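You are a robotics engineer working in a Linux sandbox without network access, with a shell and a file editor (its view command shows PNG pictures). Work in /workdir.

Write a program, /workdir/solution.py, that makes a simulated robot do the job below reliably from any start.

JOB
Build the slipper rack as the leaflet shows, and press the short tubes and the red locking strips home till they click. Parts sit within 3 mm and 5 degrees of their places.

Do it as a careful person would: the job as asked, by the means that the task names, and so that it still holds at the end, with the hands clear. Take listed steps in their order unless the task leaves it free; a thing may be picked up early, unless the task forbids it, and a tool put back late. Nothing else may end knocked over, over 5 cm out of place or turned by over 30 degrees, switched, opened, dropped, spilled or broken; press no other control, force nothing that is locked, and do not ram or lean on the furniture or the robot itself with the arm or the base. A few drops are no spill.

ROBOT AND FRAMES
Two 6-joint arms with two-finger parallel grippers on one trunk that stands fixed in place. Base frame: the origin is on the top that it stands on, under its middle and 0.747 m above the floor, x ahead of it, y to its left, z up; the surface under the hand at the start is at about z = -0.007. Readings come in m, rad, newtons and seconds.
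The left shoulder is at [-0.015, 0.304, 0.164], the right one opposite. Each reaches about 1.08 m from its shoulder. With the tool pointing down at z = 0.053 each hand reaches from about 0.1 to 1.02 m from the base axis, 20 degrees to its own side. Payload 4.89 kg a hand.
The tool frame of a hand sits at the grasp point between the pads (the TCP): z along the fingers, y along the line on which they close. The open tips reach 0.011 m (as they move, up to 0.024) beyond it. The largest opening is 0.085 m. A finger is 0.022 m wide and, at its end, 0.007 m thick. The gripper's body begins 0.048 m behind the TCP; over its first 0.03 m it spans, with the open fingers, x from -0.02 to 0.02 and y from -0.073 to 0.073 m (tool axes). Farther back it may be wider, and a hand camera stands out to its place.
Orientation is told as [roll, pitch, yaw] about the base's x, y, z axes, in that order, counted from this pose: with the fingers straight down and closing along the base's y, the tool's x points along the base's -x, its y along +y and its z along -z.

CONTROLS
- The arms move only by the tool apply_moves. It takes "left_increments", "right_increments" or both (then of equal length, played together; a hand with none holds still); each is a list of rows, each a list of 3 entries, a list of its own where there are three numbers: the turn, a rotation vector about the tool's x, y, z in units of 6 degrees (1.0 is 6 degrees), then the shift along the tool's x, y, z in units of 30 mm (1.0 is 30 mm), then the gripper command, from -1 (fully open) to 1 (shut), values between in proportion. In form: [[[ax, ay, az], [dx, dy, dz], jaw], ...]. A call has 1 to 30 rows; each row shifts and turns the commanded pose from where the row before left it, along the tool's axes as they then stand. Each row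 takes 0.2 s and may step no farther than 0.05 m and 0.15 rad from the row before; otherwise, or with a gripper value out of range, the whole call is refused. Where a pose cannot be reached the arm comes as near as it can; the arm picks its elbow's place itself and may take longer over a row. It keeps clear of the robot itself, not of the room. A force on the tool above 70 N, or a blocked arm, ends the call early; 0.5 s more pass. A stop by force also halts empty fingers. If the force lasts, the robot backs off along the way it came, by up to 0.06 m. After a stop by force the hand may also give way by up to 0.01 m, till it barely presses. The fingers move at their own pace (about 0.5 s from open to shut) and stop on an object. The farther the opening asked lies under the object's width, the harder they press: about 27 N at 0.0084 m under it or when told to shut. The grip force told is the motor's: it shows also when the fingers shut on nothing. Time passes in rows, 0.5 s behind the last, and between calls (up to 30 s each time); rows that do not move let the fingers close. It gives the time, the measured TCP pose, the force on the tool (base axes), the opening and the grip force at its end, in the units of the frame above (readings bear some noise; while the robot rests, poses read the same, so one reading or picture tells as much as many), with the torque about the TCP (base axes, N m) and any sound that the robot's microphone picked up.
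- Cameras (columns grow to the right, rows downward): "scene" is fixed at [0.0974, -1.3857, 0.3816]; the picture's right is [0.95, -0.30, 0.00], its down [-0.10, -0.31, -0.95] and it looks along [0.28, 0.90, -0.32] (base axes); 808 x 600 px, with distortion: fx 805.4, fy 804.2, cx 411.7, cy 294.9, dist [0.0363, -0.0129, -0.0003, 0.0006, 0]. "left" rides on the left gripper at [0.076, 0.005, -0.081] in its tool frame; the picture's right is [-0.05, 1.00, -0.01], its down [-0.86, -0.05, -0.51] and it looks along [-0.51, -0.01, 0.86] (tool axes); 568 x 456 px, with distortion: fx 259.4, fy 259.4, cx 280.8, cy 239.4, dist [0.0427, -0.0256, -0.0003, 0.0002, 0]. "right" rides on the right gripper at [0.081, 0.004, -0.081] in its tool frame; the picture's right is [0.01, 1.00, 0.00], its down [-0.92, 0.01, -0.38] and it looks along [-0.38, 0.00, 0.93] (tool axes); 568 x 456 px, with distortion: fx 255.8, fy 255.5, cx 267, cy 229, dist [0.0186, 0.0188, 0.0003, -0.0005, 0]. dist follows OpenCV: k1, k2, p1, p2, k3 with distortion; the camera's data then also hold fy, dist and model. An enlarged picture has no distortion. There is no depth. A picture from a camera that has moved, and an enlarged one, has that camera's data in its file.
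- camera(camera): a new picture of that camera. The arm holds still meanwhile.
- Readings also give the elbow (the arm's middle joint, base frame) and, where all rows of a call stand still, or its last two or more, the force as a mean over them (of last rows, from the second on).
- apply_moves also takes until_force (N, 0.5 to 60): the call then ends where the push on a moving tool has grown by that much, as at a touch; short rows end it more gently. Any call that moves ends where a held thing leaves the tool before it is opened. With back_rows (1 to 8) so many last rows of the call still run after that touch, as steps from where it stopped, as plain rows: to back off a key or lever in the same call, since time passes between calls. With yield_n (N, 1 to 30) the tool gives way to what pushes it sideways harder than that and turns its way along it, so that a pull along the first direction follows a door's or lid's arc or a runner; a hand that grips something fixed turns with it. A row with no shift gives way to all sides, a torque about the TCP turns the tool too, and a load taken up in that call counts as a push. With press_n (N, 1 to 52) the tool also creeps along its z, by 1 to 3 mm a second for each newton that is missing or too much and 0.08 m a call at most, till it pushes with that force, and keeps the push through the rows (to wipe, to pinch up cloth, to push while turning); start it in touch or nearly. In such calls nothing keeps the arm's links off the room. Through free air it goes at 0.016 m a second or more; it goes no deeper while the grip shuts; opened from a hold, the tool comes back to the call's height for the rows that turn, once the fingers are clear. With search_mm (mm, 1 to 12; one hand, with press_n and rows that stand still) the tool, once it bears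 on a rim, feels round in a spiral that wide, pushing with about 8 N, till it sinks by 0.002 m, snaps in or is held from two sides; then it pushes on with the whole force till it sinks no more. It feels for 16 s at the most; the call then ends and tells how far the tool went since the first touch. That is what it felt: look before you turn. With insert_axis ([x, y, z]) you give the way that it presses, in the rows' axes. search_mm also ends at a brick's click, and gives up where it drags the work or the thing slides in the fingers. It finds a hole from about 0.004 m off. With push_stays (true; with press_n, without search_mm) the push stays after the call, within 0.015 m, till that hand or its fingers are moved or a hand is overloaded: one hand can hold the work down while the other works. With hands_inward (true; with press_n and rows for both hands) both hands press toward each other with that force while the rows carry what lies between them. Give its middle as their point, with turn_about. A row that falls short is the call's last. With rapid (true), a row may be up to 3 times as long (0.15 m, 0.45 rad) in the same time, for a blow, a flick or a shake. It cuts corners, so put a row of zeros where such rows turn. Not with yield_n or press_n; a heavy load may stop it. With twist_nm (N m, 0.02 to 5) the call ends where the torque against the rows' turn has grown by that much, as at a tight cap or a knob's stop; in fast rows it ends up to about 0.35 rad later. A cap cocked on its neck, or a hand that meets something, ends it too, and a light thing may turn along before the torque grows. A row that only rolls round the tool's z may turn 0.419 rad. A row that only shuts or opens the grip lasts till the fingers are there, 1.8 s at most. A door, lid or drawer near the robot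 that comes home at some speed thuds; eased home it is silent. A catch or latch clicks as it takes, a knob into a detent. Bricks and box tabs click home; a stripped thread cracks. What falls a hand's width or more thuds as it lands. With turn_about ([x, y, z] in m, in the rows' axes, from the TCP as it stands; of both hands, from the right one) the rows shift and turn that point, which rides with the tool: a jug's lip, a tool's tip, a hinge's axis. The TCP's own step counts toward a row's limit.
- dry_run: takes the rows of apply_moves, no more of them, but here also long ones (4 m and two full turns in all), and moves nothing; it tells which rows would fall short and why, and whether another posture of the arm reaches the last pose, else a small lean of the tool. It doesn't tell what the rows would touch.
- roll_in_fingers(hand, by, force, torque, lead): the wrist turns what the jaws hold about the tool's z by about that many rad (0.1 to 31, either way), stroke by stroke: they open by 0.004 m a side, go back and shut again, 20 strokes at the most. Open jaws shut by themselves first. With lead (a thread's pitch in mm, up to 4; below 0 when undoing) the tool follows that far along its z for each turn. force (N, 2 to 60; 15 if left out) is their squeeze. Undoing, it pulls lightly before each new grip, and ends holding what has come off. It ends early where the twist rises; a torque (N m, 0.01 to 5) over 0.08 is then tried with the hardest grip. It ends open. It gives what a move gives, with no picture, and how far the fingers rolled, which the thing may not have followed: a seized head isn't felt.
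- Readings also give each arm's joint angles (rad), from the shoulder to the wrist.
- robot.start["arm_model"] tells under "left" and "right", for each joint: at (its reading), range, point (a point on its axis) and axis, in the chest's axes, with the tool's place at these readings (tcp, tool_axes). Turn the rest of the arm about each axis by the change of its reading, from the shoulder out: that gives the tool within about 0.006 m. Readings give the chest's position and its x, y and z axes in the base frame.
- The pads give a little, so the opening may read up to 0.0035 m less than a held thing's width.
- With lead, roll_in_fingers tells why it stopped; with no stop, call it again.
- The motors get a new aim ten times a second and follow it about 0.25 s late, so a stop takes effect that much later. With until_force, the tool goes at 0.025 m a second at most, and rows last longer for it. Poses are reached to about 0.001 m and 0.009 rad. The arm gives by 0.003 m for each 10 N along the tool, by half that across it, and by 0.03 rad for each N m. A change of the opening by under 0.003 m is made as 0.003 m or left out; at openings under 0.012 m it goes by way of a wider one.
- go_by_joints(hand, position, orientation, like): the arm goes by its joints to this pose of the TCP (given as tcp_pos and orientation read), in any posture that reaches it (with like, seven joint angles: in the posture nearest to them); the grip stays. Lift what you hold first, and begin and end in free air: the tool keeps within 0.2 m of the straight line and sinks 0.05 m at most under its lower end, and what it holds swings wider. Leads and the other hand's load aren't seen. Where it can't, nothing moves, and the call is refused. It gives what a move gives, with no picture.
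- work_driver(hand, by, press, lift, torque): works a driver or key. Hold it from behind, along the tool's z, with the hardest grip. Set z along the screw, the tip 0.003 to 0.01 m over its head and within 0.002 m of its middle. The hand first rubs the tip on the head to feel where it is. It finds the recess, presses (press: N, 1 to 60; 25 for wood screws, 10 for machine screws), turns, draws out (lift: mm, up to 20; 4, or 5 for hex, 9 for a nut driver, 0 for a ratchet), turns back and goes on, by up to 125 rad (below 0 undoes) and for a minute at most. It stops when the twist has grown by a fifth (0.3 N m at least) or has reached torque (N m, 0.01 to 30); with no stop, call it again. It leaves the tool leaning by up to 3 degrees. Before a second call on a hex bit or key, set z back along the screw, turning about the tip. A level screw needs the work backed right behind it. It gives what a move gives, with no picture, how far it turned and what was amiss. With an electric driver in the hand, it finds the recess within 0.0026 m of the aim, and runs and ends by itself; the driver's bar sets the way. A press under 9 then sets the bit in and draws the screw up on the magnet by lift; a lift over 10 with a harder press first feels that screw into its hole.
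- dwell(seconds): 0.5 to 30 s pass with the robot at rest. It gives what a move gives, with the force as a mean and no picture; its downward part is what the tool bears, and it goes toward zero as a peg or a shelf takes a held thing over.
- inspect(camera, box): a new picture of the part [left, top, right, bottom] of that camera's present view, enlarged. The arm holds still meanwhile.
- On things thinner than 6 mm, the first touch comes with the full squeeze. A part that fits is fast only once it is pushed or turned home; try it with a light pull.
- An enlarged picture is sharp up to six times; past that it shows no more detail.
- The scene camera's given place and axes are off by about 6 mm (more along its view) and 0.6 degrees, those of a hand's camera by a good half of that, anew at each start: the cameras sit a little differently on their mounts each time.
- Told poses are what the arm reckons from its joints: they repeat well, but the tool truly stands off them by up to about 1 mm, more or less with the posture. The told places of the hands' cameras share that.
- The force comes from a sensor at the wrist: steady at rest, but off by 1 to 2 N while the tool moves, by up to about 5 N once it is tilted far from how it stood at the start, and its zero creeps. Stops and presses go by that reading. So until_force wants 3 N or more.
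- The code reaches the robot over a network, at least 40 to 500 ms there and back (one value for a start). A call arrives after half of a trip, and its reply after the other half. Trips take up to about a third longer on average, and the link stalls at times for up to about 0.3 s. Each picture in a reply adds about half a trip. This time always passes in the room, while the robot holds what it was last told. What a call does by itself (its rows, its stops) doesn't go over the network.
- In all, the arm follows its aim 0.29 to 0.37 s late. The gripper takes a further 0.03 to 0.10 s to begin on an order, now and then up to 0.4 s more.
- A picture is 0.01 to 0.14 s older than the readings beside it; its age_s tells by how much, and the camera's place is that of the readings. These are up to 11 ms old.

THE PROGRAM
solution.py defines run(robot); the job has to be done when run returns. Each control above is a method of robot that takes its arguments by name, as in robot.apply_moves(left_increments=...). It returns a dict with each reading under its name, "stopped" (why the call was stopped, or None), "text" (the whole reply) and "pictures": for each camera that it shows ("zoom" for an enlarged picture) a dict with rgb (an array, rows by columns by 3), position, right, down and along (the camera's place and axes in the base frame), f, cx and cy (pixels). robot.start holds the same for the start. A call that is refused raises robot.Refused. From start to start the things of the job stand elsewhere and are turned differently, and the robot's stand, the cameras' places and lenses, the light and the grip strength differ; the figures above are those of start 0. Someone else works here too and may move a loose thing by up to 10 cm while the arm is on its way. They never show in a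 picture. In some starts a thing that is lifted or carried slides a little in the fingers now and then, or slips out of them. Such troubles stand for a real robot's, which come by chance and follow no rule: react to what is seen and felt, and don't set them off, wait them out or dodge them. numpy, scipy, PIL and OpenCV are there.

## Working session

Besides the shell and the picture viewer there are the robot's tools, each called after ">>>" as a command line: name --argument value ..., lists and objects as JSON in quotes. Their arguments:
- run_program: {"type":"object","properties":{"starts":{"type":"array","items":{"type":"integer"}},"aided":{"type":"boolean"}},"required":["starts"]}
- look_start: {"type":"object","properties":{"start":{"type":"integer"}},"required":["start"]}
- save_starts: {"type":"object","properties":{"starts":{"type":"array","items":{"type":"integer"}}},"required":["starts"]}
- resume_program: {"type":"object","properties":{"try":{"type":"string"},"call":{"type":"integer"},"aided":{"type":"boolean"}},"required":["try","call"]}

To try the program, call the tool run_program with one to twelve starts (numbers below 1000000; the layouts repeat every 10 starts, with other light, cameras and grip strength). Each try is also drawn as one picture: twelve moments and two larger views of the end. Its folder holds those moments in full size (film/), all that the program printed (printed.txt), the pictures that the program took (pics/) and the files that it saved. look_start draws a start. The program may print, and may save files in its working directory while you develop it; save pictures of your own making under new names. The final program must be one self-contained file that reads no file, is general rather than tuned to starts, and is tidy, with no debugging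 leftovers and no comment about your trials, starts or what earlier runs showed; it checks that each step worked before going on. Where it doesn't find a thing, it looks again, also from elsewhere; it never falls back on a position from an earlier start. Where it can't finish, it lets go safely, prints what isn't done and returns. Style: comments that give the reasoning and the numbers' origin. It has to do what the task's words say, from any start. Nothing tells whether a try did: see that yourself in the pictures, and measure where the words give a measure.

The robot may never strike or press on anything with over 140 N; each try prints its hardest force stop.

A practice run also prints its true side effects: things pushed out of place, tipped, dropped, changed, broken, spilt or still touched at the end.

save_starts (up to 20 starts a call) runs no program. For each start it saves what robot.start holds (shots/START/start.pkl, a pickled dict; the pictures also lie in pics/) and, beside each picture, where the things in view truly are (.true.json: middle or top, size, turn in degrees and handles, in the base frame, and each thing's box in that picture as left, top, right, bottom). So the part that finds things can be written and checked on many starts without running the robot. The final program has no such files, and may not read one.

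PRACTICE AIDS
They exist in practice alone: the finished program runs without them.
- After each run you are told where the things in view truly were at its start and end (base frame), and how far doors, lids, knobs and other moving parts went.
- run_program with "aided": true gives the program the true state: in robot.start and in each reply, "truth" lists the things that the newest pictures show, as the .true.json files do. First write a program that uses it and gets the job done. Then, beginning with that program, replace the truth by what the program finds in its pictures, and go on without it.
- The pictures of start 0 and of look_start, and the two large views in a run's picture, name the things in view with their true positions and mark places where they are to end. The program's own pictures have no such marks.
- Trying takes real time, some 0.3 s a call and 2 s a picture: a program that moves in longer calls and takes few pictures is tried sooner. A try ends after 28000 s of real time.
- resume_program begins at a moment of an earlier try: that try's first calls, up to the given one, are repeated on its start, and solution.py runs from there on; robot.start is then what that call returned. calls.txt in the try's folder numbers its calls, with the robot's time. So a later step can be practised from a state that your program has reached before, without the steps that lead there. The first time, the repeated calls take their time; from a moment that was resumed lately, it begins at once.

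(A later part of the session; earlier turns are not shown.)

>>> run_program --starts '[4]' --aided true

```text
start 4: the program ran to its end; ended at 9 s after 7 calls; force stops 0; side effects: none; picture: runs/003_start4/film.png
truly, at the start (base frame, m): slipper rack base middle [0.293, -0.43, 0.01], turned -85.0 degrees; side bar middle [0.245, -0.705, 0.011], turned -88.0 degrees; side bar middle [0.247, -0.75, 0.011], turned -90.0 degrees; long tube middle [0.386, -0.051, 0.008], turned 178.0 degrees; long tube middle [0.385, -0.091, 0.008], turned 178.0 degrees; long tube middle [0.384, -0.134, 0.008], turned 178.0 degrees; long tube middle [0.383, -0.173, 0.008], turned 178.0 degrees; long tube middle [0.382, -0.213, 0.008], turned 178.0 degrees; short tube middle [0.219, -0.648, 0.064], turned 130.0 degrees; short tube middle [0.264, -0.646, 0.064], turned 6.0 degrees; short tube middle [0.308, -0.644, 0.064], turned -36.0 degrees; short tube middle [0.353, -0.642, 0.064], turned -161.0 degrees; locking strip middle [0.287, -0.812, -0.003], turned -92.0 degrees; locking strip middle [0.286, -0.946, -0.003], turned -114.0 degrees; tube rest middle [0.384, -0.133, 0.0], turned -92.0 degrees; shine brush middle [0.33, 0.039, 0.014], turned 21.0 degrees
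truly, at the end (base frame, m): slipper rack base middle [0.293, -0.43, 0.01], turned -85.0 degrees; side bar middle [0.245, -0.705, 0.011], turned -88.0 degrees; side bar middle [0.247, -0.75, 0.011], turned -90.0 degrees; long tube middle [0.386, -0.051, 0.008], turned 178.0 degrees; long tube middle [0.385, -0.091, 0.008], turned 178.0 degrees; long tube middle [0.384, -0.134, 0.008], turned 178.0 degrees; long tube middle [0.383, -0.173, 0.008], turned 178.0 degrees; long tube middle [0.382, -0.213, 0.008], turned 178.0 degrees; short tube middle [0.219, -0.648, 0.064], turned 130.0 degrees; short tube middle [0.264, -0.646, 0.064], turned 6.0 degrees; short tube middle [0.308, -0.644, 0.064], turned -36.0 degrees; short tube middle [0.353, -0.642, 0.064], turned -161.0 degrees; locking strip middle [0.287, -0.812, -0.003], turned -92.0 degrees; locking strip middle [0.286, -0.946, -0.003], turned -114.0 degrees; tube holder middle [0.286, -0.645, 0.004], turned -87.0 degrees; tube rest middle [0.384, -0.133, 0.0], turned -92.0 degrees

right_wrist_force: [0.2, 0.0, -0.1]
right_ft_torque: [0.0, 0.02, -0.01]
right_grip_width: 0.0852
right_finger_force: 0.1
right_joint angles: [-1.159, -0.178, 0.0, 1.726, 1.553, 1.571, -1.159]
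right_elbow: [0.036, -0.3481, 0.582]
right joints allow a turn about the tool's z of: [4.189, -1.745]
chest position: [-0.0001, 0.0, 0.1639]
chest axes: [[1.0, 0.0, 0.0], [0.0, 1.0, 0.0], [0.0, 0.0, 1.0]] dict_keys(['stopped', 'text', 't', 'left_tcp_pos', 'left_orientation', 'left_wrist_force', 'left_ft_torque', 'left_grip_width', 'left_finger_force', 'left_joint angles', 'left_elbow', 'right_tcp_pos', 'right_orientation', 'right_wrist_force', 'right_ft_torque', 'right_grip_width', 'right_finger_force', 'right_joint angles', 'right_elbow', "right joints allow a turn about the tool's z of", 'chest position', 'chest axes', 'truth', 'pictures']) dict_keys([])
t: 5.1
left_tcp_pos: [0.472, -0.0425, 0.2696]
left_orientation: [0.0, 0.004, -0.002]
left_wrist_force: [0.3, 0.4, 0.0]
left_ft_torque: [-0.05, 0.04, -0.01]
left_grip_width: 0.0852
left_finger_force: 0.0
left_joint angles: [0.625, 0.281, 0.0, 1.443, 1.723, 1.569, 0.623]
left_elbow: [0.1519, 0.3449, 0.5721]
right_tcp_pos: [0.4508, -0.4202, 0.332]
right_orientation: [0.003, -0.492, -0.007]
right_wrist_force: [-0.5, -0.9, -0.7]
right_ft_torque: [0.12, -0.16, 0.08]
right_grip_width: 0.0852
right_finger_force: 0.1
right_joint angles: [-0.506, -0.602, 0.0, 2.201, 2.037, 1.339, -0.449]
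right_elbow: [-0.147, -0.297, 0.5141]
right joints allow a turn about the tool's z of: [3.491, -2.443]
chest position: [-0.0001, 0.0, 0.1639]
chest axes: [[1.0, 0.0, 0.0], [0.0, 1.0, 0.0], [0.0, 0.0, 1.0]]
taken dict_keys(['stopped', 'text', 'taken', 'truth', 'pictures'])
t: 8.4
left_tcp_pos: [0.472, -0.0425, 0.2697]
left_orientation: [0.0, 0.002, -0.002]
left_wrist_force: [0.2, 0.4, -0.1]
left_ft_torque: [-0.06, 0.01, 0.01]
left_grip_width: 0.0852
left_finger_force: 0.1
left_joint angles: [0.625, 0.281, 0.0, 1.445, 1.723, 1.569, 0.623]
left_elbow: [0.1519, 0.3449, 0.5721]
right_tcp_pos: [0.3315, -0.7702, 0.1977]
right_orientation: [0.011, 0.372, 0.01]
right_wrist_force: [0.5, 0.7, -0.1]
right_ft_torque: [-0.13, 0.11, 0.0]
right_grip_width: 0.0852
right_finger_force: 0.1
right_joint angles: [-1.044, 0.052, 0.0, 1.897, 1.751, 1.887, -1.021]
right_elbow: [0.077, -0.4359, 0.5879]
right joints allow a turn about the tool's z of: [4.014, -1.92]
chest position: [-0.0001, 0.0, 0.1639]
chest axes: [[1.0, 0.0, 0.0], [0.0, 1.0, 0.0], [0.0, 0.0, 1.0]]
```

```bash
cd /workdir; ls runs/003_start4 runs/003_start4/pics runs/003_start4/film; cat runs/003_start4/calls.txt | cut -c1-200; grep -v "tube\|bar\|strip" runs/003_start4/printed.txt | head -12 | cut -c1-300; cat runs/003_start4/pics/001*.json
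```

```text
runs/003_start4:
calls.txt
film
film.png
pics
printed.txt
solution.py

runs/003_start4/film:
00_0s.png
01_0s.png
02_0s.png
03_5s.png
04_5s.png
05_5s.png
06_5s.png
07_5s.png
08_5s.png
09_9s.png
10_9s.png
11_9s.png

runs/003_start4/pics:
000_left.json
000_left.png
000_right.json
000_right.png
000_scene.json
000_scene.png
001_zoom.json
001_zoom.png
002_zoom.json
002_zoom.png
006_right.json
006_right.png
008_right.json
008_right.png
1 0.2 s inspect
2 0.6 s inspect
3 2.5 s apply_moves
4 5.1 s apply_moves
5 5.4 s camera
6 8.4 s apply_moves
7 8.7 s camera
{'name': 'slipper rack base', 'centre': [0.293, -0.43, 0.01], 'size': [0.292, 0.209, 0.039], 'yaw': -85.0, 'tilt': 0, 'foot_top_z': [-0.009, 0.03]}
{'name': 'shine brush', 'centre': [0.33, 0.039, 0.014], 'size': [0.186, 0.046, 0.045], 'yaw': 21.0, 'tilt': 0, 'foot_top_z': [-0.009, 0.037]}
2.23 times; it has an f, cx and cy of its own dict_keys(['stopped', 'text', '2.23 times; it has an f, cx and cy of its own', 'truth', 'pictures'])
t: 2.5
left_tcp_pos: [0.472, -0.0424, 0.2696]
left_orientation: [0.0, 0.004, -0.002]
left_wrist_force: [0.1, 0.4, 0.0]
left_ft_torque: [-0.06, 0.0, 0.0]
left_grip_width: 0.0852
left_finger_force: 0.1
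left_joint angles: [0.625, 0.281, 0.0, 1.443, 1.723, 1.569, 0.623]
left_elbow: [0.1519, 0.3449, 0.5721]
{"position": [-0.2936, -1.3141, 0.3793], "right": [0.7875, -0.6164, 0.0], "down": [-0.1857, -0.2372, -0.9536], "along": [0.5877, 0.7509, -0.3012], "f": 1769.3, "cx": 114.8, "cy": 396.6, "age_s": 0.116}
```

View /workdir/runs/003_start4/pics/001_zoom.png

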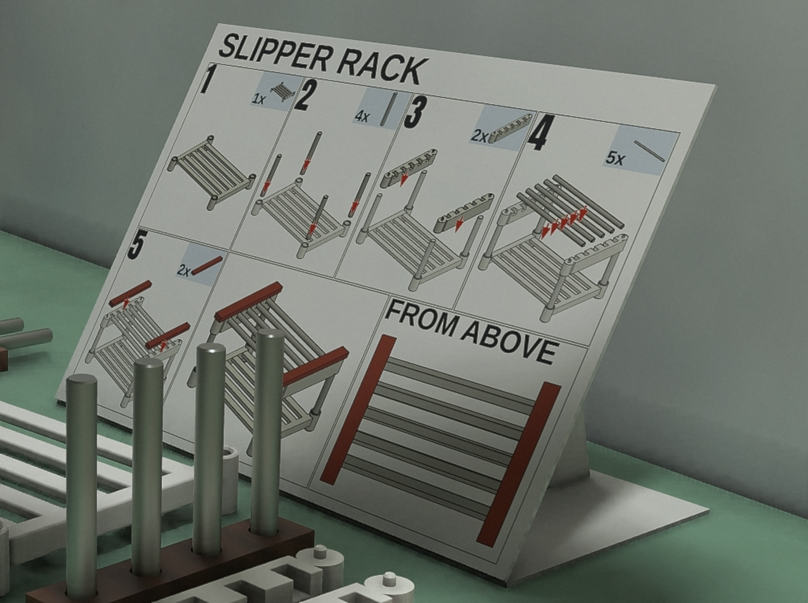

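View /workdir/runs/003_start4/pics/002_zoom.png

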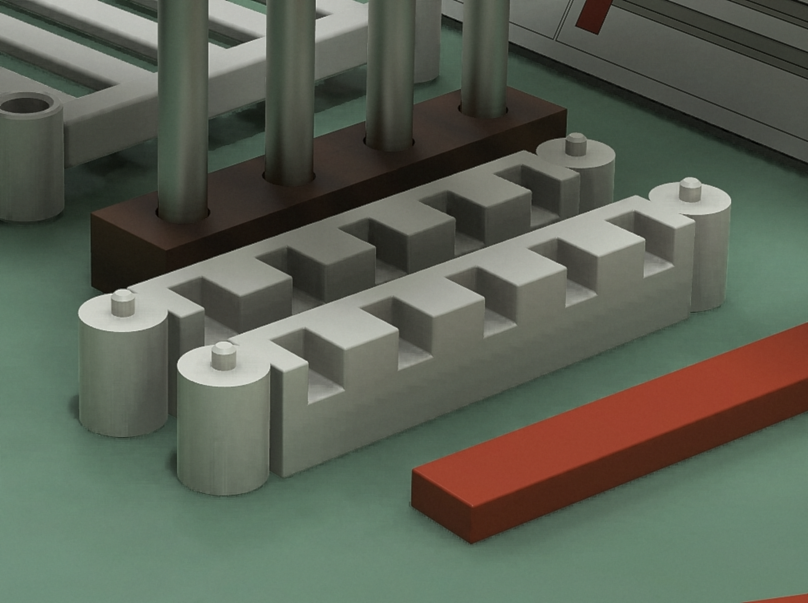

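View /workdir/runs/003_start4/pics/006_right.png

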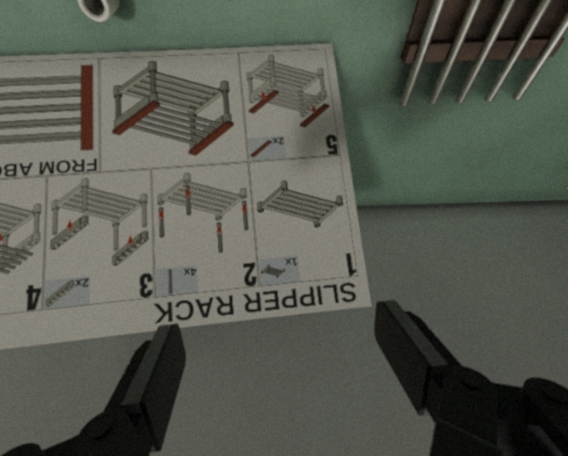

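View /workdir/runs/003_start4/pics/008_right.png

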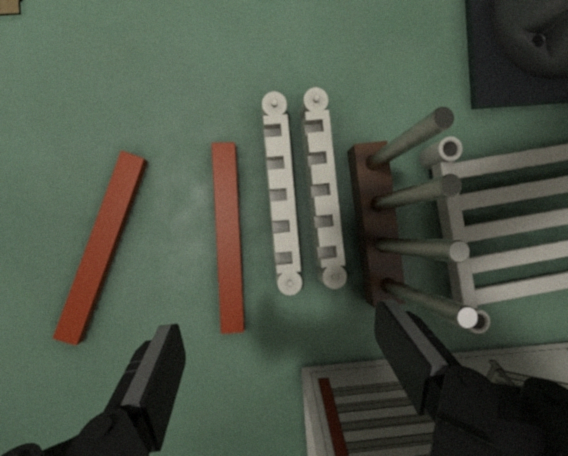

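```bash
cd /workdir; cat > dev/ortho0.py <<'EOF'
import json,pickle,numpy as np,cv2
names={}
for i in range(20):
    for c in ['scene','left','right']:
        for x in json.load(open(f'shots/{i}/pics/000_{c}.true.json'))['things']:
            names.setdefault(x['name'],set()).add((i,tuple(x['centre']),tuple(x.get('size',())),x.get('yaw')))
for n in ['leaflet','tube holder']:
    for k in names:
        if k.startswith(n): print(k,sorted(names[k]))
print(list(names))
def proj(pic,P):
    R=np.array([pic['right'],pic['down'],pic['along']]);q=(P-pic['position'])@R.T
    x=q[...,0]/q[...,2];y=q[...,1]/q[...,2];r2=x*x+y*y;d=pic['dist'];k=1+d[0]*r2+d[1]*r2*r2
    u=pic['cx']+pic['f']*x*k;v=pic['cy']+pic['fy']*y*k
    bad=(q[...,2]<0)|(r2>2.5)
    u[bad]=-9;return u.astype('f4'),v.astype('f4')
tiles=[]
for i in range(10):
    s=pickle.load(open(f'shots/{i}/start.pkl','rb'))
    z=json.load(open(f'shots/{i}/pics/000_scene.true.json'))['things'][0]['foot_top_z'][0]
    res=0.0022
    xs=np.arange(0.75,-0.05,-res);ys=np.arange(0.25,-1.1,-res)
    X,Y=np.meshgrid(xs,ys,indexing='ij');P=np.dstack([X,Y,X*0+z])
    out=np.zeros(X.shape+(3,),'u1')
    for c in ['scene','left','right']:
        pic=s['pictures'][c];u,v=proj(pic,P)
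        im=cv2.remap(pic['rgb'],u,v,cv2.INTER_LINEAR)
        m=im.max(2)>(0 if c=='scene' else 45)
        out[m]=im[m]
    f=lambda x,y:(int((0.25-y)/res),int((0.75-x)/res))
    cv2.circle(out,f(0.06,-0.42),int(0.218/res),(255,255,0),1)
    for x in (0.4,0.5,0.6): cv2.line(out,f(x,0.25),f(x,-1.1),(0,255,255),1)
    cv2.putText(out,str(i),(5,25),0,0.9,(255,0,255),2)
    tiles.append(out)
tiles+= [tiles[0]*0]*2
cv2.imwrite('tmp/a.png',np.vstack([np.hstack(tiles[k:k+3]) for k in range(0,12,3)])[...,::-1])
EOF
python3 dev/ortho0.py
```

```text
leaflet [(11, (0.607, -0.293, 0.125), (0.42, 0.193, 0.265), -91.0)]
tube holder [(7, (0.345, -0.584, 0.007), (0.035, 0.171, 0.024), -88.0), (17, (0.345, -0.584, 0.007), (0.035, 0.171, 0.024), -88.0)]
['slipper rack base', 'side bar', 'long tube', 'short tube', 'locking strip', 'kitchen roll', 'tube rest', 'brown mailer left wall top', 'brown mailer left inner wall', 'brown mailer left outer wall', 'brown mailer left front ear', 'washing-up liquid', 'shine brush', 'tube holder', 'brown mailer left lid wing', 'leaflet', 'shoe cleaner spray', 'brown mailer tuck flap']
```

View /workdir/tmp/a.png

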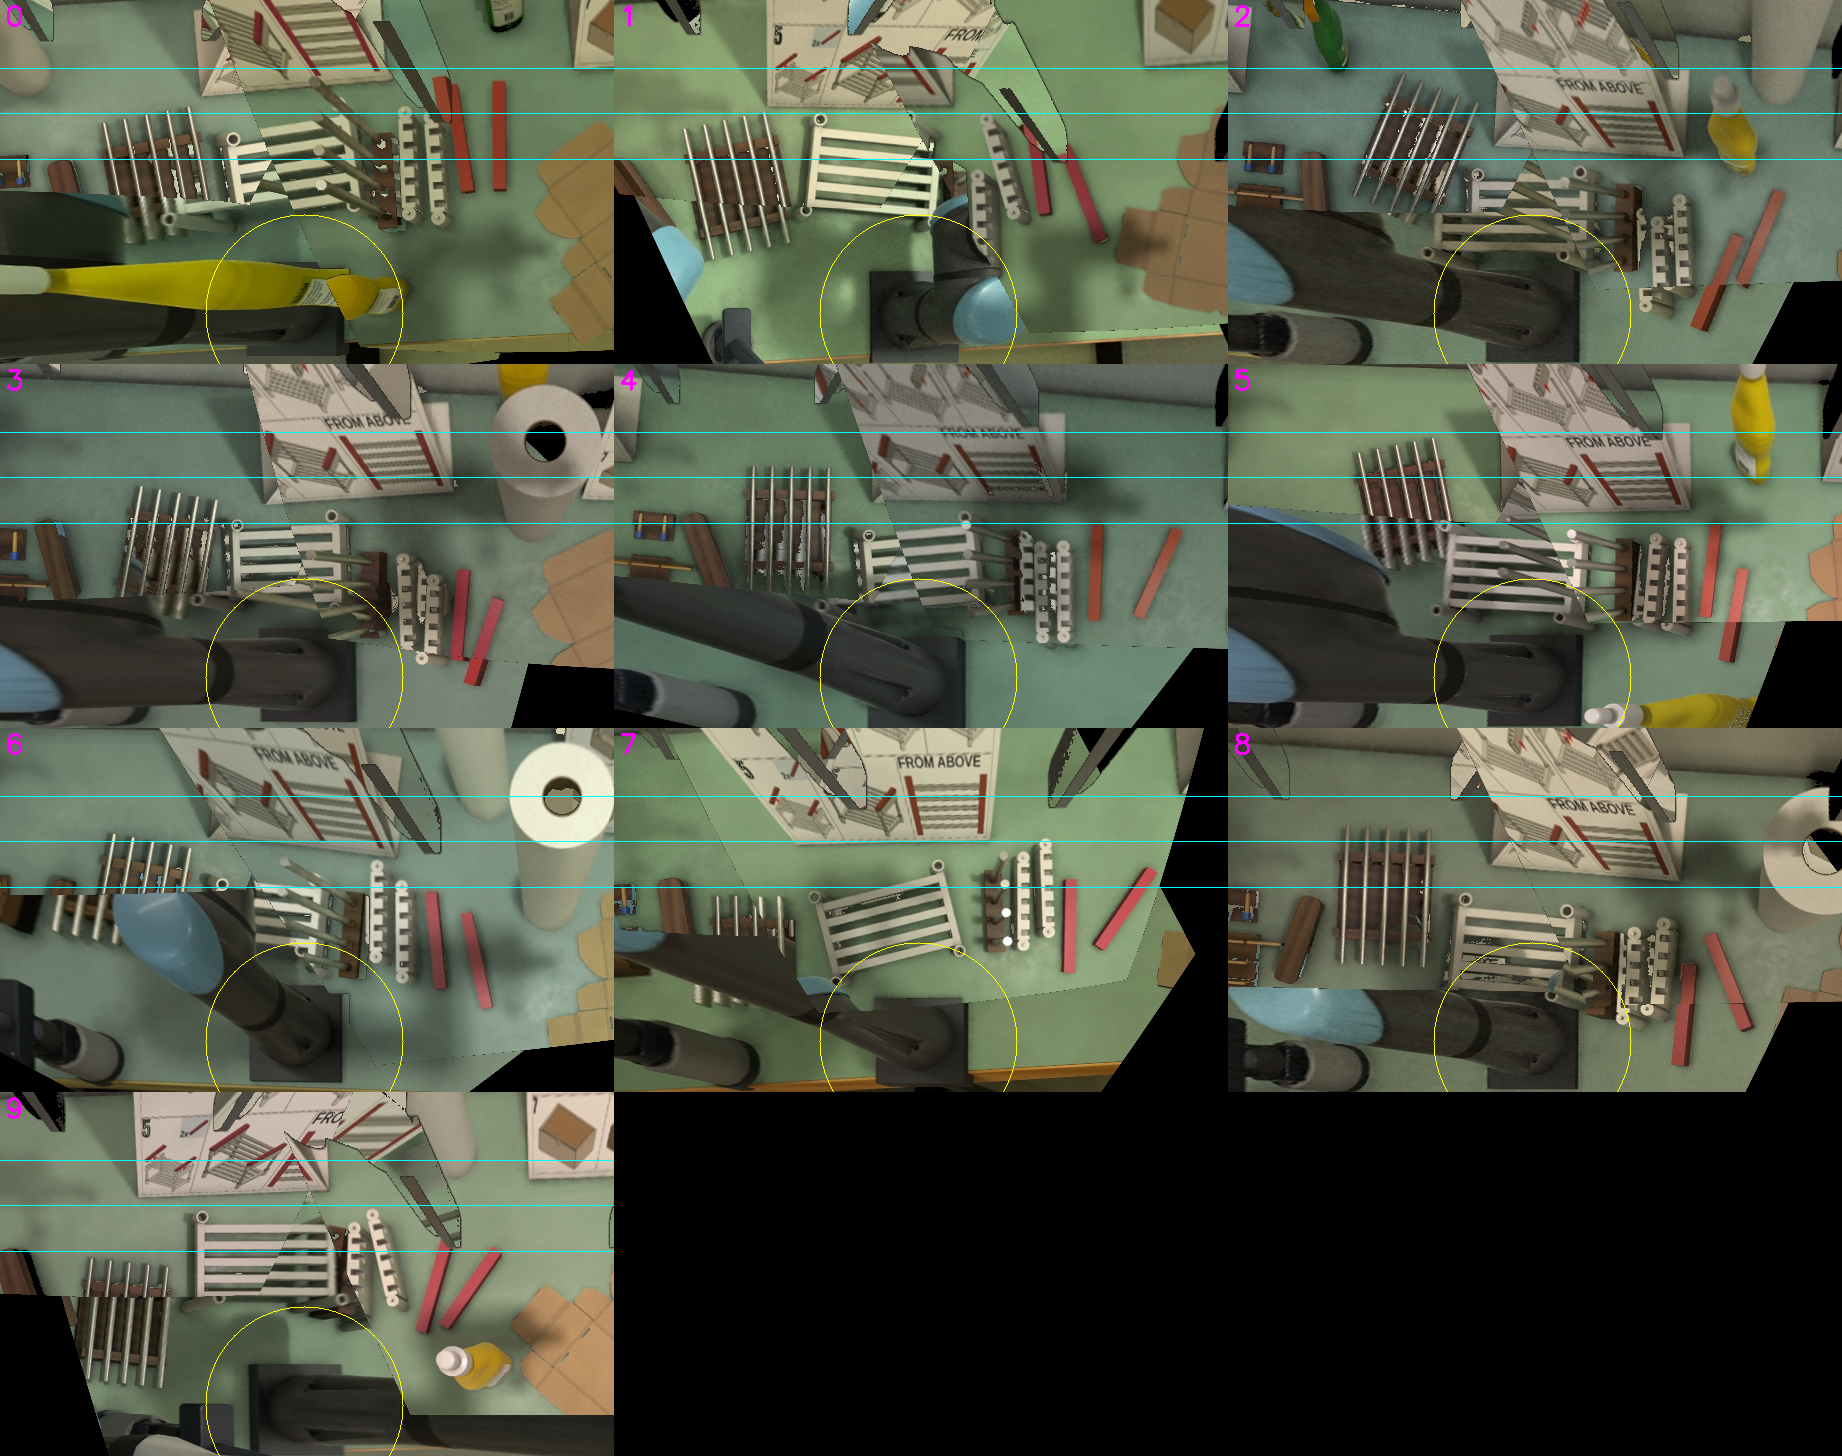

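```bash
cd /workdir; cat > dev/lib0.py <<'EOF'
import numpy as np, cv2, pickle
from scipy.spatial.transform import Rotation as Rot
np.set_printoptions(precision=4,suppress=True)
R0=np.diag([-1.,1.,-1.])
def rot_of(o): return Rot.from_euler('xyz',o).as_matrix()@R0
def down(yaw,pitch=0,roll=0): return Rot.from_euler('xyz',[roll,pitch,yaw]).as_matrix()@R0
def jw(w): return float(np.clip(1-2*w/0.085,-1,1))
class Arm:
    def __init__(s,robot,side,st):
        s.r=robot;s.side=side;s.st=st;s.jaw=jw(st['last'][side+'_grip_width']);s.cp=s.p;s.cR=s.R
    @property
    def p(s): return np.array(s.st['last'][s.side+'_tcp_pos'])
    @property
    def R(s): return rot_of(s.st['last'][s.side+'_orientation'])
    def g(s,k): return s.st['last'][s.side+'_'+k]
    def show(s,tag=''):
        r=s.st['last']
        extra=[l for l in r['text'].split('\n') if not l.startswith(('left','right','chest','t:'))]
        print(tag,'t',r['t'],'p',s.p,'err',(s.p-s.cp)*1000,Rot.from_matrix(s.R@s.cR.T).as_rotvec(),'F',s.g('wrist_force'),'T',s.g('ft_torque'),'w',s.g('grip_width'),s.g('finger_force'),'q1',s.g('joint angles')[0],r['stopped'],extra)
    def rows(s,p,R,step=0.04,jaw=None):
        if jaw is not None: s.jaw=jaw
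        p0,Ra=s.cp,s.cR
        rv=Rot.from_matrix(Ra.T@R).as_rotvec()
        n=int(max(1,np.ceil(np.linalg.norm(np.array(p)-p0)/step),np.ceil(np.linalg.norm(rv)/0.13)))
        out=[];Rc=Ra
        for i in range(n):
            d=Rc.T@((np.array(p)-p0)/n)
            out.append([list(np.degrees(rv/n)/6),list(d/0.03),s.jaw])
            Rc=Rc@Rot.from_rotvec(rv/n).as_matrix()
        return out
    def go(s,p,R=None,step=0.04,jaw=None,tag='',**kw):
        if R is None: R=s.cR
        rows=s.rows(p,R,step,jaw)
        s.cp=np.array(p,float);s.cR=R
        for i in range(0,len(rows),30):
            r=s.r.apply_moves(**{s.side+'_increments':rows[i:i+30]},**kw)
            s.st['last']=r
            if r['stopped']: break
        s.show(tag)
        if r['stopped']: s.cp=s.p
        return r
    def still(s,n=1,jaw=None,tag='still',**kw):
        if jaw is not None: s.jaw=jaw
        r=s.r.apply_moves(**{s.side+'_increments':[[[0,0,0],[0,0,0],s.jaw]]*n},**kw)
        s.st['last']=r;s.show(tag)
        if kw: s.cp=s.p
        return r
def things(r,name): return [t for t in r['truth'] if t['name']==name]
EOF
cat dev/lib0.py > solution.py; cat >> solution.py <<'EOF'
def run(robot):
    st={'last':robot.start}
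    A=Arm(robot,'right',st)
    b=things(robot.start,'slipper rack base')[0]
    if b['size'][0]>0.31:
        A.go([0.2,-0.8,0.33],down(0))
        A.still(2)
        A.still(2)
        for x,y in [(0.12,-0.8),(0.08,-0.8),(0.04,-0.8),(0.0,-0.8),(-0.04,-0.8),(-0.08,-0.78),(-0.12,-0.76)]:
            r=A.go([x,y,0.33],step=0.01)
            print([(t['centre'],t['tilt']) for t in things(r,'short tube')][:2])
            if r['stopped']: break
        robot.camera(camera='scene')
    else:
        c=np.array(b['centre']);yaw=np.radians(b['yaw'])
        z0=b['foot_top_z'][0]
        A.go([c[0],c[1],0.2],down(yaw),jaw=jw(0.03))
        A.still(2)
        robot.camera(camera='right')
        A.go([c[0],c[1],z0+0.07])
        robot.camera(camera='right')
        A.go([c[0],c[1],z0+0.03],until_force=8,step=0.005)
        A.still(1,jaw=1)
        A.go([c[0],c[1],z0+0.05],step=0.005)
        A.still(3)
        robot.camera(camera='scene')
        A.go([c[0]+0.065,c[1],z0+0.05],down(-np.pi/2),step=0.01)
        A.go([c[0]+0.065,c[1],z0+0.028],until_force=5,step=0.005)
        A.still(2,jaw=jw(0.03))
        A.go([c[0]+0.065,c[1],0.2])
        A.go([0.45,-0.37,0.2],jaw=1)
        A.go([0.66,-0.37,0.2],until_force=8,step=0.005)
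        robot.camera(camera='scene')
        A.go([0.45,-0.37,0.25])
EOF
```

```text
(no output)
```

>>> run_program --starts '[8,7]' --aided true

```text
start 8: the program ran to its end; ended at 21 s after 11 calls; force stops 0; side effects: rack post is still touched; picture: runs/004_start8/film.png
truly, at the start (base frame, m): slipper rack base middle [0.257, -0.381, 0.016], turned -95.0 degrees; side bar middle [0.199, -0.659, 0.016], turned -92.0 degrees; side bar middle [0.217, -0.714, 0.016], turned -95.0 degrees; long tube middle [0.382, -0.001, 0.014], turned 177.0 degrees; long tube middle [0.38, -0.043, 0.014], turned 177.0 degrees; long tube middle [0.378, -0.087, 0.014], turned 177.0 degrees; long tube middle [0.376, -0.131, 0.014], turned 177.0 degrees; long tube middle [0.374, -0.174, 0.014], turned 177.0 degrees; short tube middle [0.135, -0.588, 0.073], turned 70.0 degrees; short tube middle [0.182, -0.59, 0.073], turned -53.0 degrees; short tube middle [0.23, -0.593, 0.073], turned 42.0 degrees; short tube middle [0.278, -0.596, 0.073], turned -115.0 degrees; locking strip middle [0.12, -0.757, 0.001], turned -95.0 degrees; locking strip middle [0.192, -0.851, 0.001], turned -68.0 degrees; kitchen roll middle [0.354, -0.968, 0.11], turned -165.0 degrees; tube rest middle [0.378, -0.088, 0.005], turned -93.0 degrees
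truly, at the end (base frame, m): slipper rack base middle [0.257, -0.381, 0.016], turned -95.0 degrees; side bar middle [0.199, -0.659, 0.016], turned -92.0 degrees; side bar middle [0.217, -0.714, 0.016], turned -95.0 degrees; long tube middle [0.382, -0.001, 0.014], turned 177.0 degrees; long tube middle [0.38, -0.043, 0.014], turned 177.0 degrees; long tube middle [0.378, -0.087, 0.014], turned 177.0 degrees; long tube middle [0.376, -0.131, 0.014], turned 177.0 degrees; long tube middle [0.374, -0.174, 0.014], turned 177.0 degrees; short tube middle [0.128, -0.597, 0.074], turned 74.0 degrees; short tube middle [0.18, -0.599, 0.074], turned -45.0 degrees; short tube middle [0.23, -0.596, 0.074], turned 42.0 degrees; short tube middle [0.278, -0.599, 0.074], turned -115.0 degrees; locking strip middle [0.12, -0.757, 0.001], turned -95.0 degrees; locking strip middle [0.192, -0.851, 0.001], turned -68.0 degrees; tube rest middle [0.378, -0.088, 0.005], turned -93.0 degrees; shine brush middle [0.286, 0.09, 0.017], turned -18.0 degrees
 t 1.9 p [ 0.2002 -0.8002  0.3298] err [ 0.2 -0.2 -0.2] [-0.004 -0.004 -0.   ] F [0.4, -0.5, 0.2] T [0.07, 0.07, 0.01] w 0.0853 0.1 q1 -1.557 None []
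still t 3.5 p [ 0.1998 -0.8     0.3296] err [-0.2  0.  -0.4] [0. 0. 0.] F [0.0, 0.0, -0.5] T [-0.01, 0.0, 0.0] w 0.0853 0.2 q1 -1.555 None []
still t 5.0 p [ 0.1998 -0.8     0.3296] err [-0.2  0.  -0.4] [0. 0. 0.] F [0.2, -0.2, -0.2] T [0.02, 0.02, -0.01] w 0.0853 0.0 q1 -1.555 None []
 t 7.9 p [ 0.1197 -0.8004  0.3299] err [-0.3 -0.4 -0.1] [ 0.    -0.002  0.   ] F [0.4, 0.3, -0.3] T [-0.03, 0.07, -0.01] w 0.0853 0.1 q1 -1.772 None []
[([0.135, -0.588, 0.073], 0), ([0.182, -0.59, 0.073], 0)]
 t 9.9 p [ 0.0796 -0.7996  0.3302] err [-0.4  0.4  0.2] [ 0.    -0.002  0.   ] F [0.2, 0.0, 0.0] T [0.02, 0.03, 0.01] w 0.0853 0.1 q1 -1.88 None []
[([0.135, -0.588, 0.073], 0), ([0.182, -0.59, 0.073], 0)]
 t 11.8 p [ 0.0395 -0.7999  0.33  ] err [-0.5  0.1  0. ] [ 0.    -0.002  0.001] F [0.6, 0.2, -0.5] T [-0.01, 0.08, 0.0] w 0.0853 0.0 q1 -1.984 None []
[([0.135, -0.588, 0.073], 0), ([0.182, -0.59, 0.073], 0)]
 t 13.7 p [-0.0005 -0.8002  0.3298] err [-0.5 -0.2 -0.2] [ 0.    -0.002  0.   ] F [0.2, 0.6, 0.1] T [-0.06, 0.04, 0.0] w 0.0853 0.0 q1 -2.086 None []
[([0.135, -0.588, 0.073], 0), ([0.182, -0.59, 0.073], 0)]
 t 15.7 p [-0.0407 -0.7998  0.3298] err [-0.7  0.2 -0.2] [0. 0. 0.] F [0.9, 0.0, 0.0] T [0.02, 0.12, 0.02] w 0.0853 0.1 q1 -2.178 None []
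[([0.135, -0.588, 0.073], 0), ([0.182, -0.59, 0.073], 0)]
 t 17.8 p [-0.0805 -0.7804  0.3295] err [-0.5 -0.4 -0.5] [0. 0. 0.] F [0.4, -0.2, 0.3] T [0.05, 0.05, 0.02] w 0.0853 0.0 q1 -2.297 None []
[([0.131, -0.591, 0.073], 4), ([0.181, -0.594, 0.073], 3)]
 t 20.0 p [-0.1207 -0.7602  0.3303] err [-0.7 -0.2  0.3] [-0.002  0.     0.   ] F [0.4, -0.1, -0.3] T [0.03, 0.05, 0.01] w 0.0853 0.0 q1 -2.414 None []
[([0.128, -0.597, 0.074], 10), ([0.18, -0.599, 0.074], 7)]

start 7: the program ran to its end; ended at 30 s after 19 calls; force stops 0; side effects: none; picture: runs/004_start7/film.png
truly, at the start (base frame, m): slipper rack base middle [0.318, -0.366, 0.014], turned -76.0 degrees; side bar middle [0.363, -0.641, 0.014], turned -90.0 degrees; side bar middle [0.389, -0.689, 0.014], turned -88.0 degrees; long tube middle [0.245, 0.02, 0.012], turned -179.0 degrees; long tube middle [0.245, -0.019, 0.012], turned -179.0 degrees; long tube middle [0.246, -0.059, 0.012], turned -179.0 degrees; long tube middle [0.247, -0.097, 0.012], turned -179.0 degrees; long tube middle [0.248, -0.136, 0.012], turned -179.0 degrees; short tube middle [0.281, -0.587, 0.065], turned -9.0 degrees; short tube middle [0.324, -0.585, 0.065], turned 167.0 degrees; short tube middle [0.366, -0.583, 0.065], turned -26.0 degrees; short tube middle [0.409, -0.582, 0.065], turned 24.0 degrees; locking strip middle [0.314, -0.747, 0.001], turned -91.0 degrees; locking strip middle [0.35, -0.866, 0.001], turned -125.0 degrees; shine brush middle [0.318, 0.099, 0.018], turned 9.0 degrees; tube holder middle [0.345, -0.584, 0.007], turned -88.0 degrees
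truly, at the end (base frame, m): slipper rack base middle [0.383, -0.367, 0.014], turned -90.0 degrees; side bar middle [0.363, -0.641, 0.014], turned -90.0 degrees; side bar middle [0.389, -0.689, 0.014], turned -88.0 degrees; long tube middle [0.245, 0.02, 0.012], turned -179.0 degrees; long tube middle [0.245, -0.019, 0.012], turned -179.0 degrees; long tube middle [0.246, -0.059, 0.012], turned -179.0 degrees; long tube middle [0.247, -0.097, 0.012], turned -179.0 degrees; long tube middle [0.248, -0.136, 0.012], turned -179.0 degrees; short tube middle [0.281, -0.587, 0.065], turned -9.0 degrees; short tube middle [0.324, -0.585, 0.065], turned 167.0 degrees; short tube middle [0.366, -0.583, 0.065], turned -26.0 degrees; short tube middle [0.409, -0.582, 0.065], turned 24.0 degrees; locking strip middle [0.314, -0.747, 0.001], turned -91.0 degrees; locking strip middle [0.35, -0.866, 0.001], turned -125.0 degrees; leaflet middle [0.659, -0.365, 0.128], turned -89.0 degrees; shine brush middle [0.318, 0.099, 0.018], turned 9.0 degrees
, 0.0] w 0.03 0.0 q1 -0.328 None []
 t 5.6 p [ 0.3178 -0.3657  0.0657] err [-0.2  0.3  0.7] [0.0027 0.0058 0.0005] F [0.8, -0.2, 0.1] T [0.04, 0.11, 0.02] w 0.03 0.1 q1 -0.326 None []
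 t 7.9 p [ 0.3183 -0.3656  0.0413] err [ 0.3  0.4 16.3] [0.0015 0.0024 0.0005] F [0.6, -0.1, 1.3] T [0.04, 0.03, 0.0] w 0.03 0.2 q1 -0.326 stopped in row 8 (right hand): the force on the tool changed by as much as was asked; the commanded pose now lies on the row's line, as far along as the tool got ["stopped in row 8 (right hand): the force on the tool changed by as much as was asked; the commanded pose now lies on the row's line, as far along as the tool got"]
still t 9.0 p [ 0.3183 -0.3656  0.0413] err [0. 0. 0.] [0.0015 0.0024 0.0005] F [0.5, -0.1, 0.7] T [0.03, 0.25, 0.03] w 0.0168 22.5 q1 -0.326 None []
 t 9.9 p [ 0.3174 -0.3665  0.0437] err [-0.6 -0.5 -1.3] [0.0015 0.0024 0.0005] F [0.2, 0.0, -2.5] T [0.02, 0.04, 0.0] w 0.0168 23.3 q1 -0.33 None []
still t 11.2 p [ 0.3173 -0.3665  0.0439] err [-0.7 -0.5 -1.1] [0.0015 0.0024 0.0005] F [0.3, 0.0, -2.6] T [0.01, 0.05, -0.01] w 0.0168 23.0 q1 -0.33 None []
 t 13.4 p [ 0.3818 -0.3659  0.0449] err [-1.2  0.1 -0.1] [-0.002  -0.004   0.0018] F [-0.6, 0.2, -2.9] T [-0.03, -0.08, 0.0] w 0.0168 22.5 q1 -0.257 None []
 t 14.6 p [ 0.3824 -0.3663  0.0411] err [-0.6 -0.3 18.1] [ 0.     -0.002   0.0018] F [0.3, -0.2, -2.5] T [0.1, 0.08, 0.0] w 0.0168 23.2 q1 -0.258 stopped in row 3 (right hand): the force on the tool changed by as much as was asked; the commanded pose now lies on the row's line, as far along as the tool got ["stopped in row 3 (right hand): the force on the tool changed by as much as was asked; the commanded pose now lies on the row's line, as far along as the tool got"]
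still t 15.9 p [ 0.3824 -0.3664  0.0412] err [ 0.  -0.1  0.1] [ 0.     -0.002   0.0018] F [0.1, -0.4, -0.3] T [0.07, 0.01, 0.01] w 0.0304 0.1 q1 -0.258 None []
 t 17.4 p [ 0.3822 -0.3657  0.2001] err [-0.8  0.3  0.1] [ 0.     -0.004   0.0018] F [0.5, 0.1, -0.4] T [0.01, 0.07, -0.01] w 0.0304 0.0 q1 -0.255 None []
 t 18.6 p [ 0.4503 -0.3695  0.2   ] err [0.3 0.5 0. ] [0.     0.     0.0018] F [0.0, -0.3, -0.5] T [0.03, 0.0, 0.0] w 0.0 16.7 q1 -0.22 None []
 t 28.4 p [ 0.6595 -0.3694  0.2011] err [-0.5  0.6  1.1] [ 0.002  -0.009   0.0018] F [-1.2, -1.0, 2.2] T [0.11, -0.23, 0.0] w 0.0 16.8 q1 -0.141 None []
 t 30.4 p [ 0.4497 -0.3697  0.249 ] err [-0.3  0.3 -1. ] [ 0.     -0.005   0.0018] F [0.3, 0.0, -0.1] T [0.02, 0.04, 0.0] w 0.0 16.7 q1 -0.22 None []
```

```bash
cd /workdir; cat > dev/mont.py <<'EOF'
import sys,cv2,numpy as np
# usage: mont.py cols width files...
cols=int(sys.argv[1]);w=int(sys.argv[2]);ims=[cv2.imread(f) for f in sys.argv[3:]]
ims=[cv2.resize(i,(w,int(i.shape[0]*w/i.shape[1])),interpolation=cv2.INTER_AREA) for i in ims]
h=max(i.shape[0] for i in ims)
ims=[np.pad(i,((0,h-i.shape[0]),(0,0),(0,0))) for i in ims]
for i,f in zip(ims,sys.argv[3:]): cv2.putText(i,'/'.join(f.replace('runs/','').replace('pics/','').split('/')[-2:])[:-4],(3,12),0,0.4,(0,255,255),1)
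while len(ims)%cols: ims.append(ims[0]*0)
cv2.imwrite('/workdir/tmp/a.png',np.vstack([np.hstack(ims[k:k+cols]) for k in range(0,len(ims),cols)]))
EOF
ls runs/004_start7/pics runs/004_start8/pics | grep png | tr '\n' ' '; python3 dev/mont.py 2 700 $(ls runs/004_start8/pics/*scene.png | tail -1) $(ls runs/004_start7/pics/*right.png | tail -2) $(ls runs/004_start7/pics/*scene.png | tail -1)
```

```text
000_left.png 000_right.png 000_scene.png 003_right.png 006_right.png 012_scene.png 022_scene.png 000_left.png 000_right.png 000_scene.png 014_scene.png 
```

View /workdir/tmp/a.png

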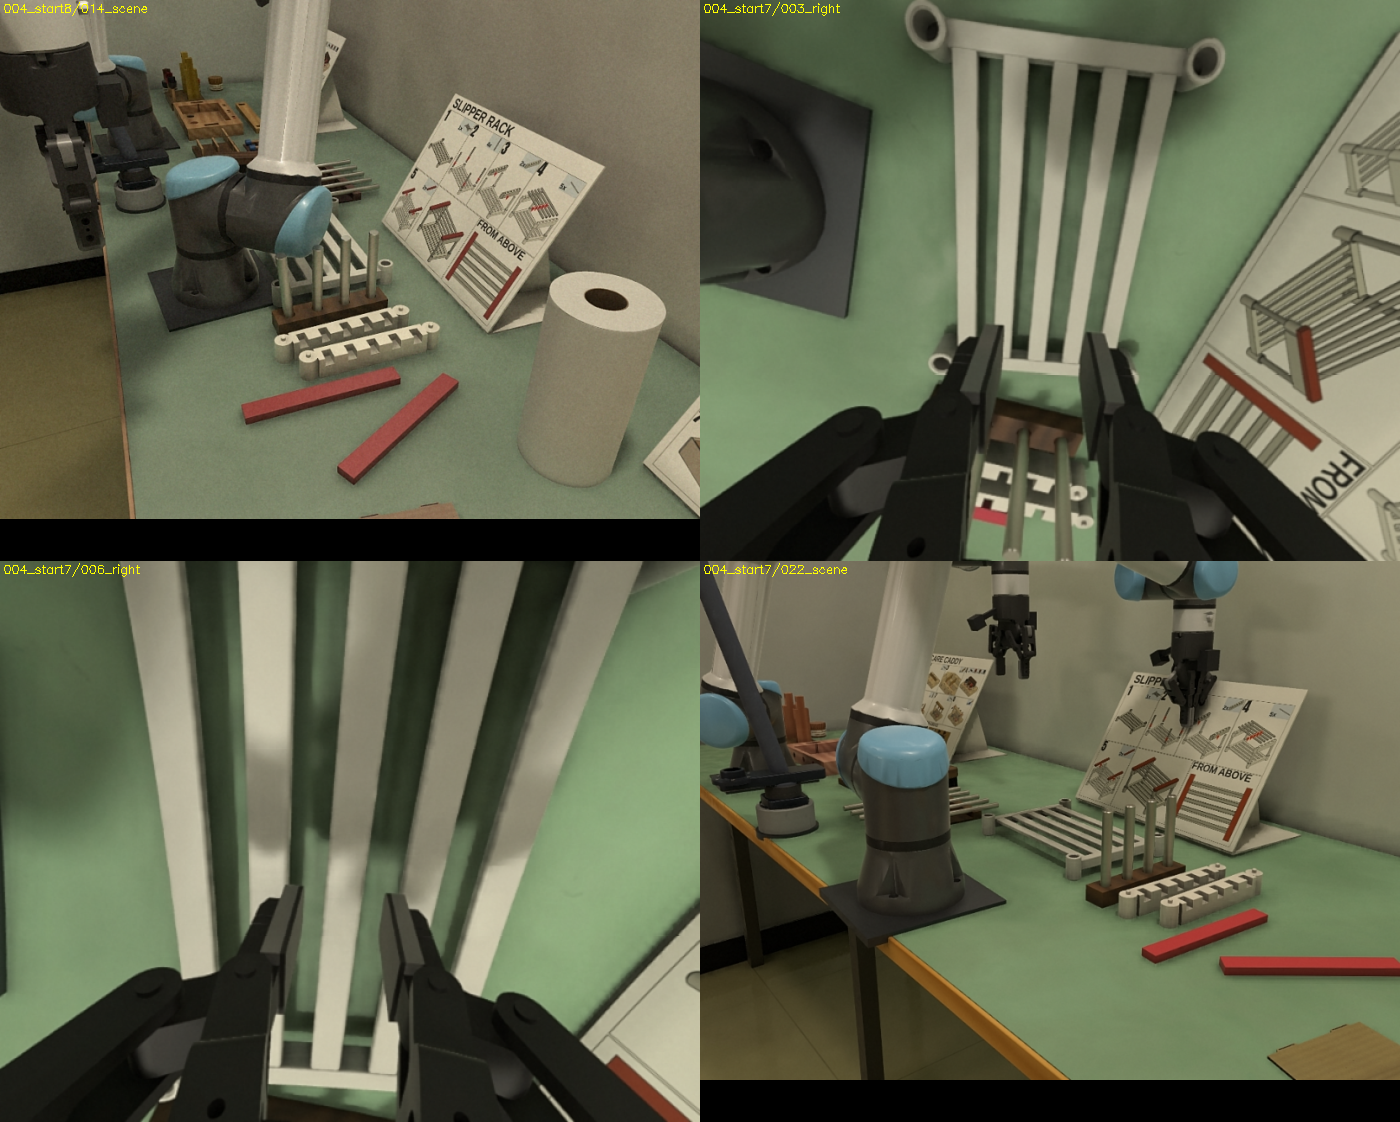

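```bash
cd /workdir; cat >> dev/lib0.py <<'EOF'
def proj(pic,P):
    R=np.array([pic['right'],pic['down'],pic['along']]);q=(np.asarray(P)-pic['position'])@R.T
    x=q[...,0]/q[...,2];y=q[...,1]/q[...,2];r2=x*x+y*y;d=pic.get('dist',np.zeros(5));k=1+d[0]*r2+d[1]*r2*r2
    return np.stack([pic['cx']+pic['f']*x*k,pic['cy']+pic.get('fy',pic['f'])*y*k],-1)
def zoom(robot,cam,pic,P,half):
    u,v=proj(pic,P);H,W=pic['rgb'].shape[:2]
    box=[int(max(0,u-half)),int(max(0,v-half*0.8)),int(min(W,u+half)),int(min(H,v+half*0.8))]
    try: return robot.inspect(camera=cam,box=box)['pictures']['zoom']
    except robot.Refused as e: print('refused',box,e)
EOF
cat dev/lib0.py > solution.py; cat >> solution.py <<'EOF'
def run(robot):
    st={'last':robot.start}
    A=Arm(robot,'right',st)
    A.show=lambda tag='':None
    S=robot.start['pictures']['scene']
    b=things(robot.start,'slipper rack base')[0]
    c=np.array(b['centre']);yaw=np.radians(b['yaw']);z0=b['foot_top_z'][0]
    cam=lambda: robot.camera(camera='right')['pictures']['right']
    def view(p,R,zs=()):
        A.go(p,R);A.still(1);pic=cam()
        for P,h in zs: zoom(robot,'right',pic,P,h)
    view([0.42,-0.74,0.25],down(0),[([0.366,-0.69,0.036],130),([0.44,-0.8,0.006],130),([0.34,-0.61,0.15],150)])
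    e1=np.array([np.cos(yaw),np.sin(yaw),0]);e2=np.array([-e1[1],e1[0],0])
    sk=[c+[0,0,0.021]+a*0.149*e1+bb*0.1025*e2 for a in(-1,1) for bb in (-1,1)]
    view([0.41,-0.40,0.25],down(0),[(k,45) for k in sk])
    view([0.36,-0.35,0.25],down(np.pi/2),[(k,45) for k in sk])
    view([0.38,-0.40,0.3],down(0))
    view([0.36,-0.45,0.25],down(-np.pi/2),[(k,45) for k in sk])
    view([0.39,-0.09,0.25],down(0),[([0.42,-0.08,0.012],100)])
    A.go([0.42,-0.74,0.3],down(0))
    for name,i in (('side bar',1),('locking strip',1)):
        t=things(robot.start,name)[i];p=np.array(t['centre']);y=np.radians(t['yaw']+90)
        zt=max(t['foot_top_z'][1]-0.002,z0+0.026)
        A.go([p[0],p[1],0.2],down(y),jaw=jw(0.042))
        A.go([p[0],p[1],zt+0.04]);cam()
        A.go([p[0],p[1],zt],step=0.01,until_force=10)
        A.still(1,jaw=1);Arm.show(A,name)
        A.go([p[0],p[1],0.25]);A.still(2);Arm.show(A,name);cam()
        A.go([0.3,-0.9,0.33],down(0,0,-1.3));A.still(1)
        zoom(robot,'scene',S,A.p+[0,-0.03,0],200)
        zoom(robot,'scene',S,A.p+[-0.1,-0.03,0],60)
        A.go([p[0],p[1],0.25],down(y))
        A.go([p[0],p[1],zt+0.01])
        A.go([p[0],p[1],zt-0.01],step=0.005,until_force=5)
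        A.still(1,jaw=jw(0.042))
        A.go([p[0],p[1],0.25])
EOF
```

```text
(no output)
```

>>> run_program --starts '[10]' --aided true

```text
start 10: the program ran to its end; ended at 81 s after 69 calls; force stops 0; side effects: none; picture: runs/005_start10/film.png
truly, at the start (base frame, m): slipper rack base middle [0.36, -0.397, 0.015], turned -81.0 degrees; side bar middle [0.371, -0.662, 0.015], turned -87.0 degrees; side bar middle [0.362, -0.718, 0.015], turned -85.0 degrees; long tube middle [0.325, -0.005, 0.012], turned -169.0 degrees; long tube middle [0.333, -0.048, 0.012], turned -169.0 degrees; long tube middle [0.342, -0.094, 0.012], turned -169.0 degrees; long tube middle [0.351, -0.138, 0.012], turned -169.0 degrees; long tube middle [0.359, -0.183, 0.012], turned -169.0 degrees; short tube middle [0.266, -0.617, 0.074], turned -124.0 degrees; short tube middle [0.315, -0.613, 0.074], turned 39.0 degrees; short tube middle [0.365, -0.609, 0.074], turned 168.0 degrees; short tube middle [0.414, -0.605, 0.074], turned -121.0 degrees; locking strip middle [0.441, -0.759, 0.0], turned -80.0 degrees; locking strip middle [0.448, -0.845, 0.0], turned -89.0 degrees; tube rest middle [0.342, -0.093, 0.003], turned -79.0 degrees; brown mailer left lid wing middle [0.27, -0.969, -0.005], turned to 0.0 degrees (shut 90.0, open 0.0)
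truly, at the end (base frame, m): slipper rack base middle [0.36, -0.397, 0.015], turned -81.0 degrees; side bar middle [0.371, -0.662, 0.015], turned -87.0 degrees; side bar middle [0.364, -0.744, 0.015], turned -81.0 degrees; long tube middle [0.325, -0.005, 0.012], turned -169.0 degrees; long tube middle [0.333, -0.048, 0.012], turned -169.0 degrees; long tube middle [0.342, -0.094, 0.012], turned -169.0 degrees; long tube middle [0.351, -0.138, 0.012], turned -169.0 degrees; long tube middle [0.359, -0.183, 0.012], turned -169.0 degrees; short tube middle [0.266, -0.617, 0.074], turned -124.0 degrees; short tube middle [0.315, -0.613, 0.074], turned 39.0 degrees; short tube middle [0.365, -0.609, 0.074], turned 168.0 degrees; short tube middle [0.414, -0.605, 0.074], turned -121.0 degrees; locking strip middle [0.441, -0.761, 0.0], turned -81.0 degrees; locking strip middle [0.446, -0.872, 0.0], turned -94.0 degrees; tube rest middle [0.342, -0.093, 0.003], turned -79.0 degrees; brown mailer tuck flap middle [0.415, -1.011, -0.005], turned to -0.0 degrees (shut 90.0, open 0.0)
truly, parts that move: brown mailer left lid wing turns from 90 (shut) to 0 (open) degrees: 0 at the start, 0 to 0 on the way, 0 at the end; brown mailer tuck flap turns from 90 (shut) to 0 (open) degrees: -0 at the start, -0 to -0 on the way, -0 at the end
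refused [302, 0, 392, -10] -10 is not a number from 0 to 456
refused [307, 0, 397, -18] -18 is not a number from 0 to 456
side bar t 40.7 p [ 0.3004 -0.7341  0.053 ] err [ 0.1 -0.3  1.4] [-0.002  -0.0001 -0.0983] F [0.0, -0.2, 7.2] T [0.08, 0.03, -0.02] w 0.0 14.1 q1 -1.264 None []
side bar t 43.0 p [ 0.3219 -0.7304  0.1182] err [ 0.5 -0.1  0. ] [ 0.      0.     -0.0983] F [0.0, 0.0, -0.1] T [0.0, 0.0, -0.01] w 0.0 13.0 q1 -1.206 None []
locking strip t 64.6 p [ 0.4357 -0.8523  0.0293] err [ 0.1 -0.6  3.3] [-0.0071 -0.0028 -0.0995] F [0.5, -1.4, 9.2] T [-0.03, 0.08, -0.01] w 0.0 14.3 q1 -1.091 None []
locking strip t 66.8 p [ 0.44   -0.8487  0.1106] err [0.  0.  0.1] [-0.0011 -0.004  -0.0995] F [0.4, 0.2, 0.0] T [-0.04, 0.05, 0.0] w 0.0 19.5 q1 -1.082 None []
```

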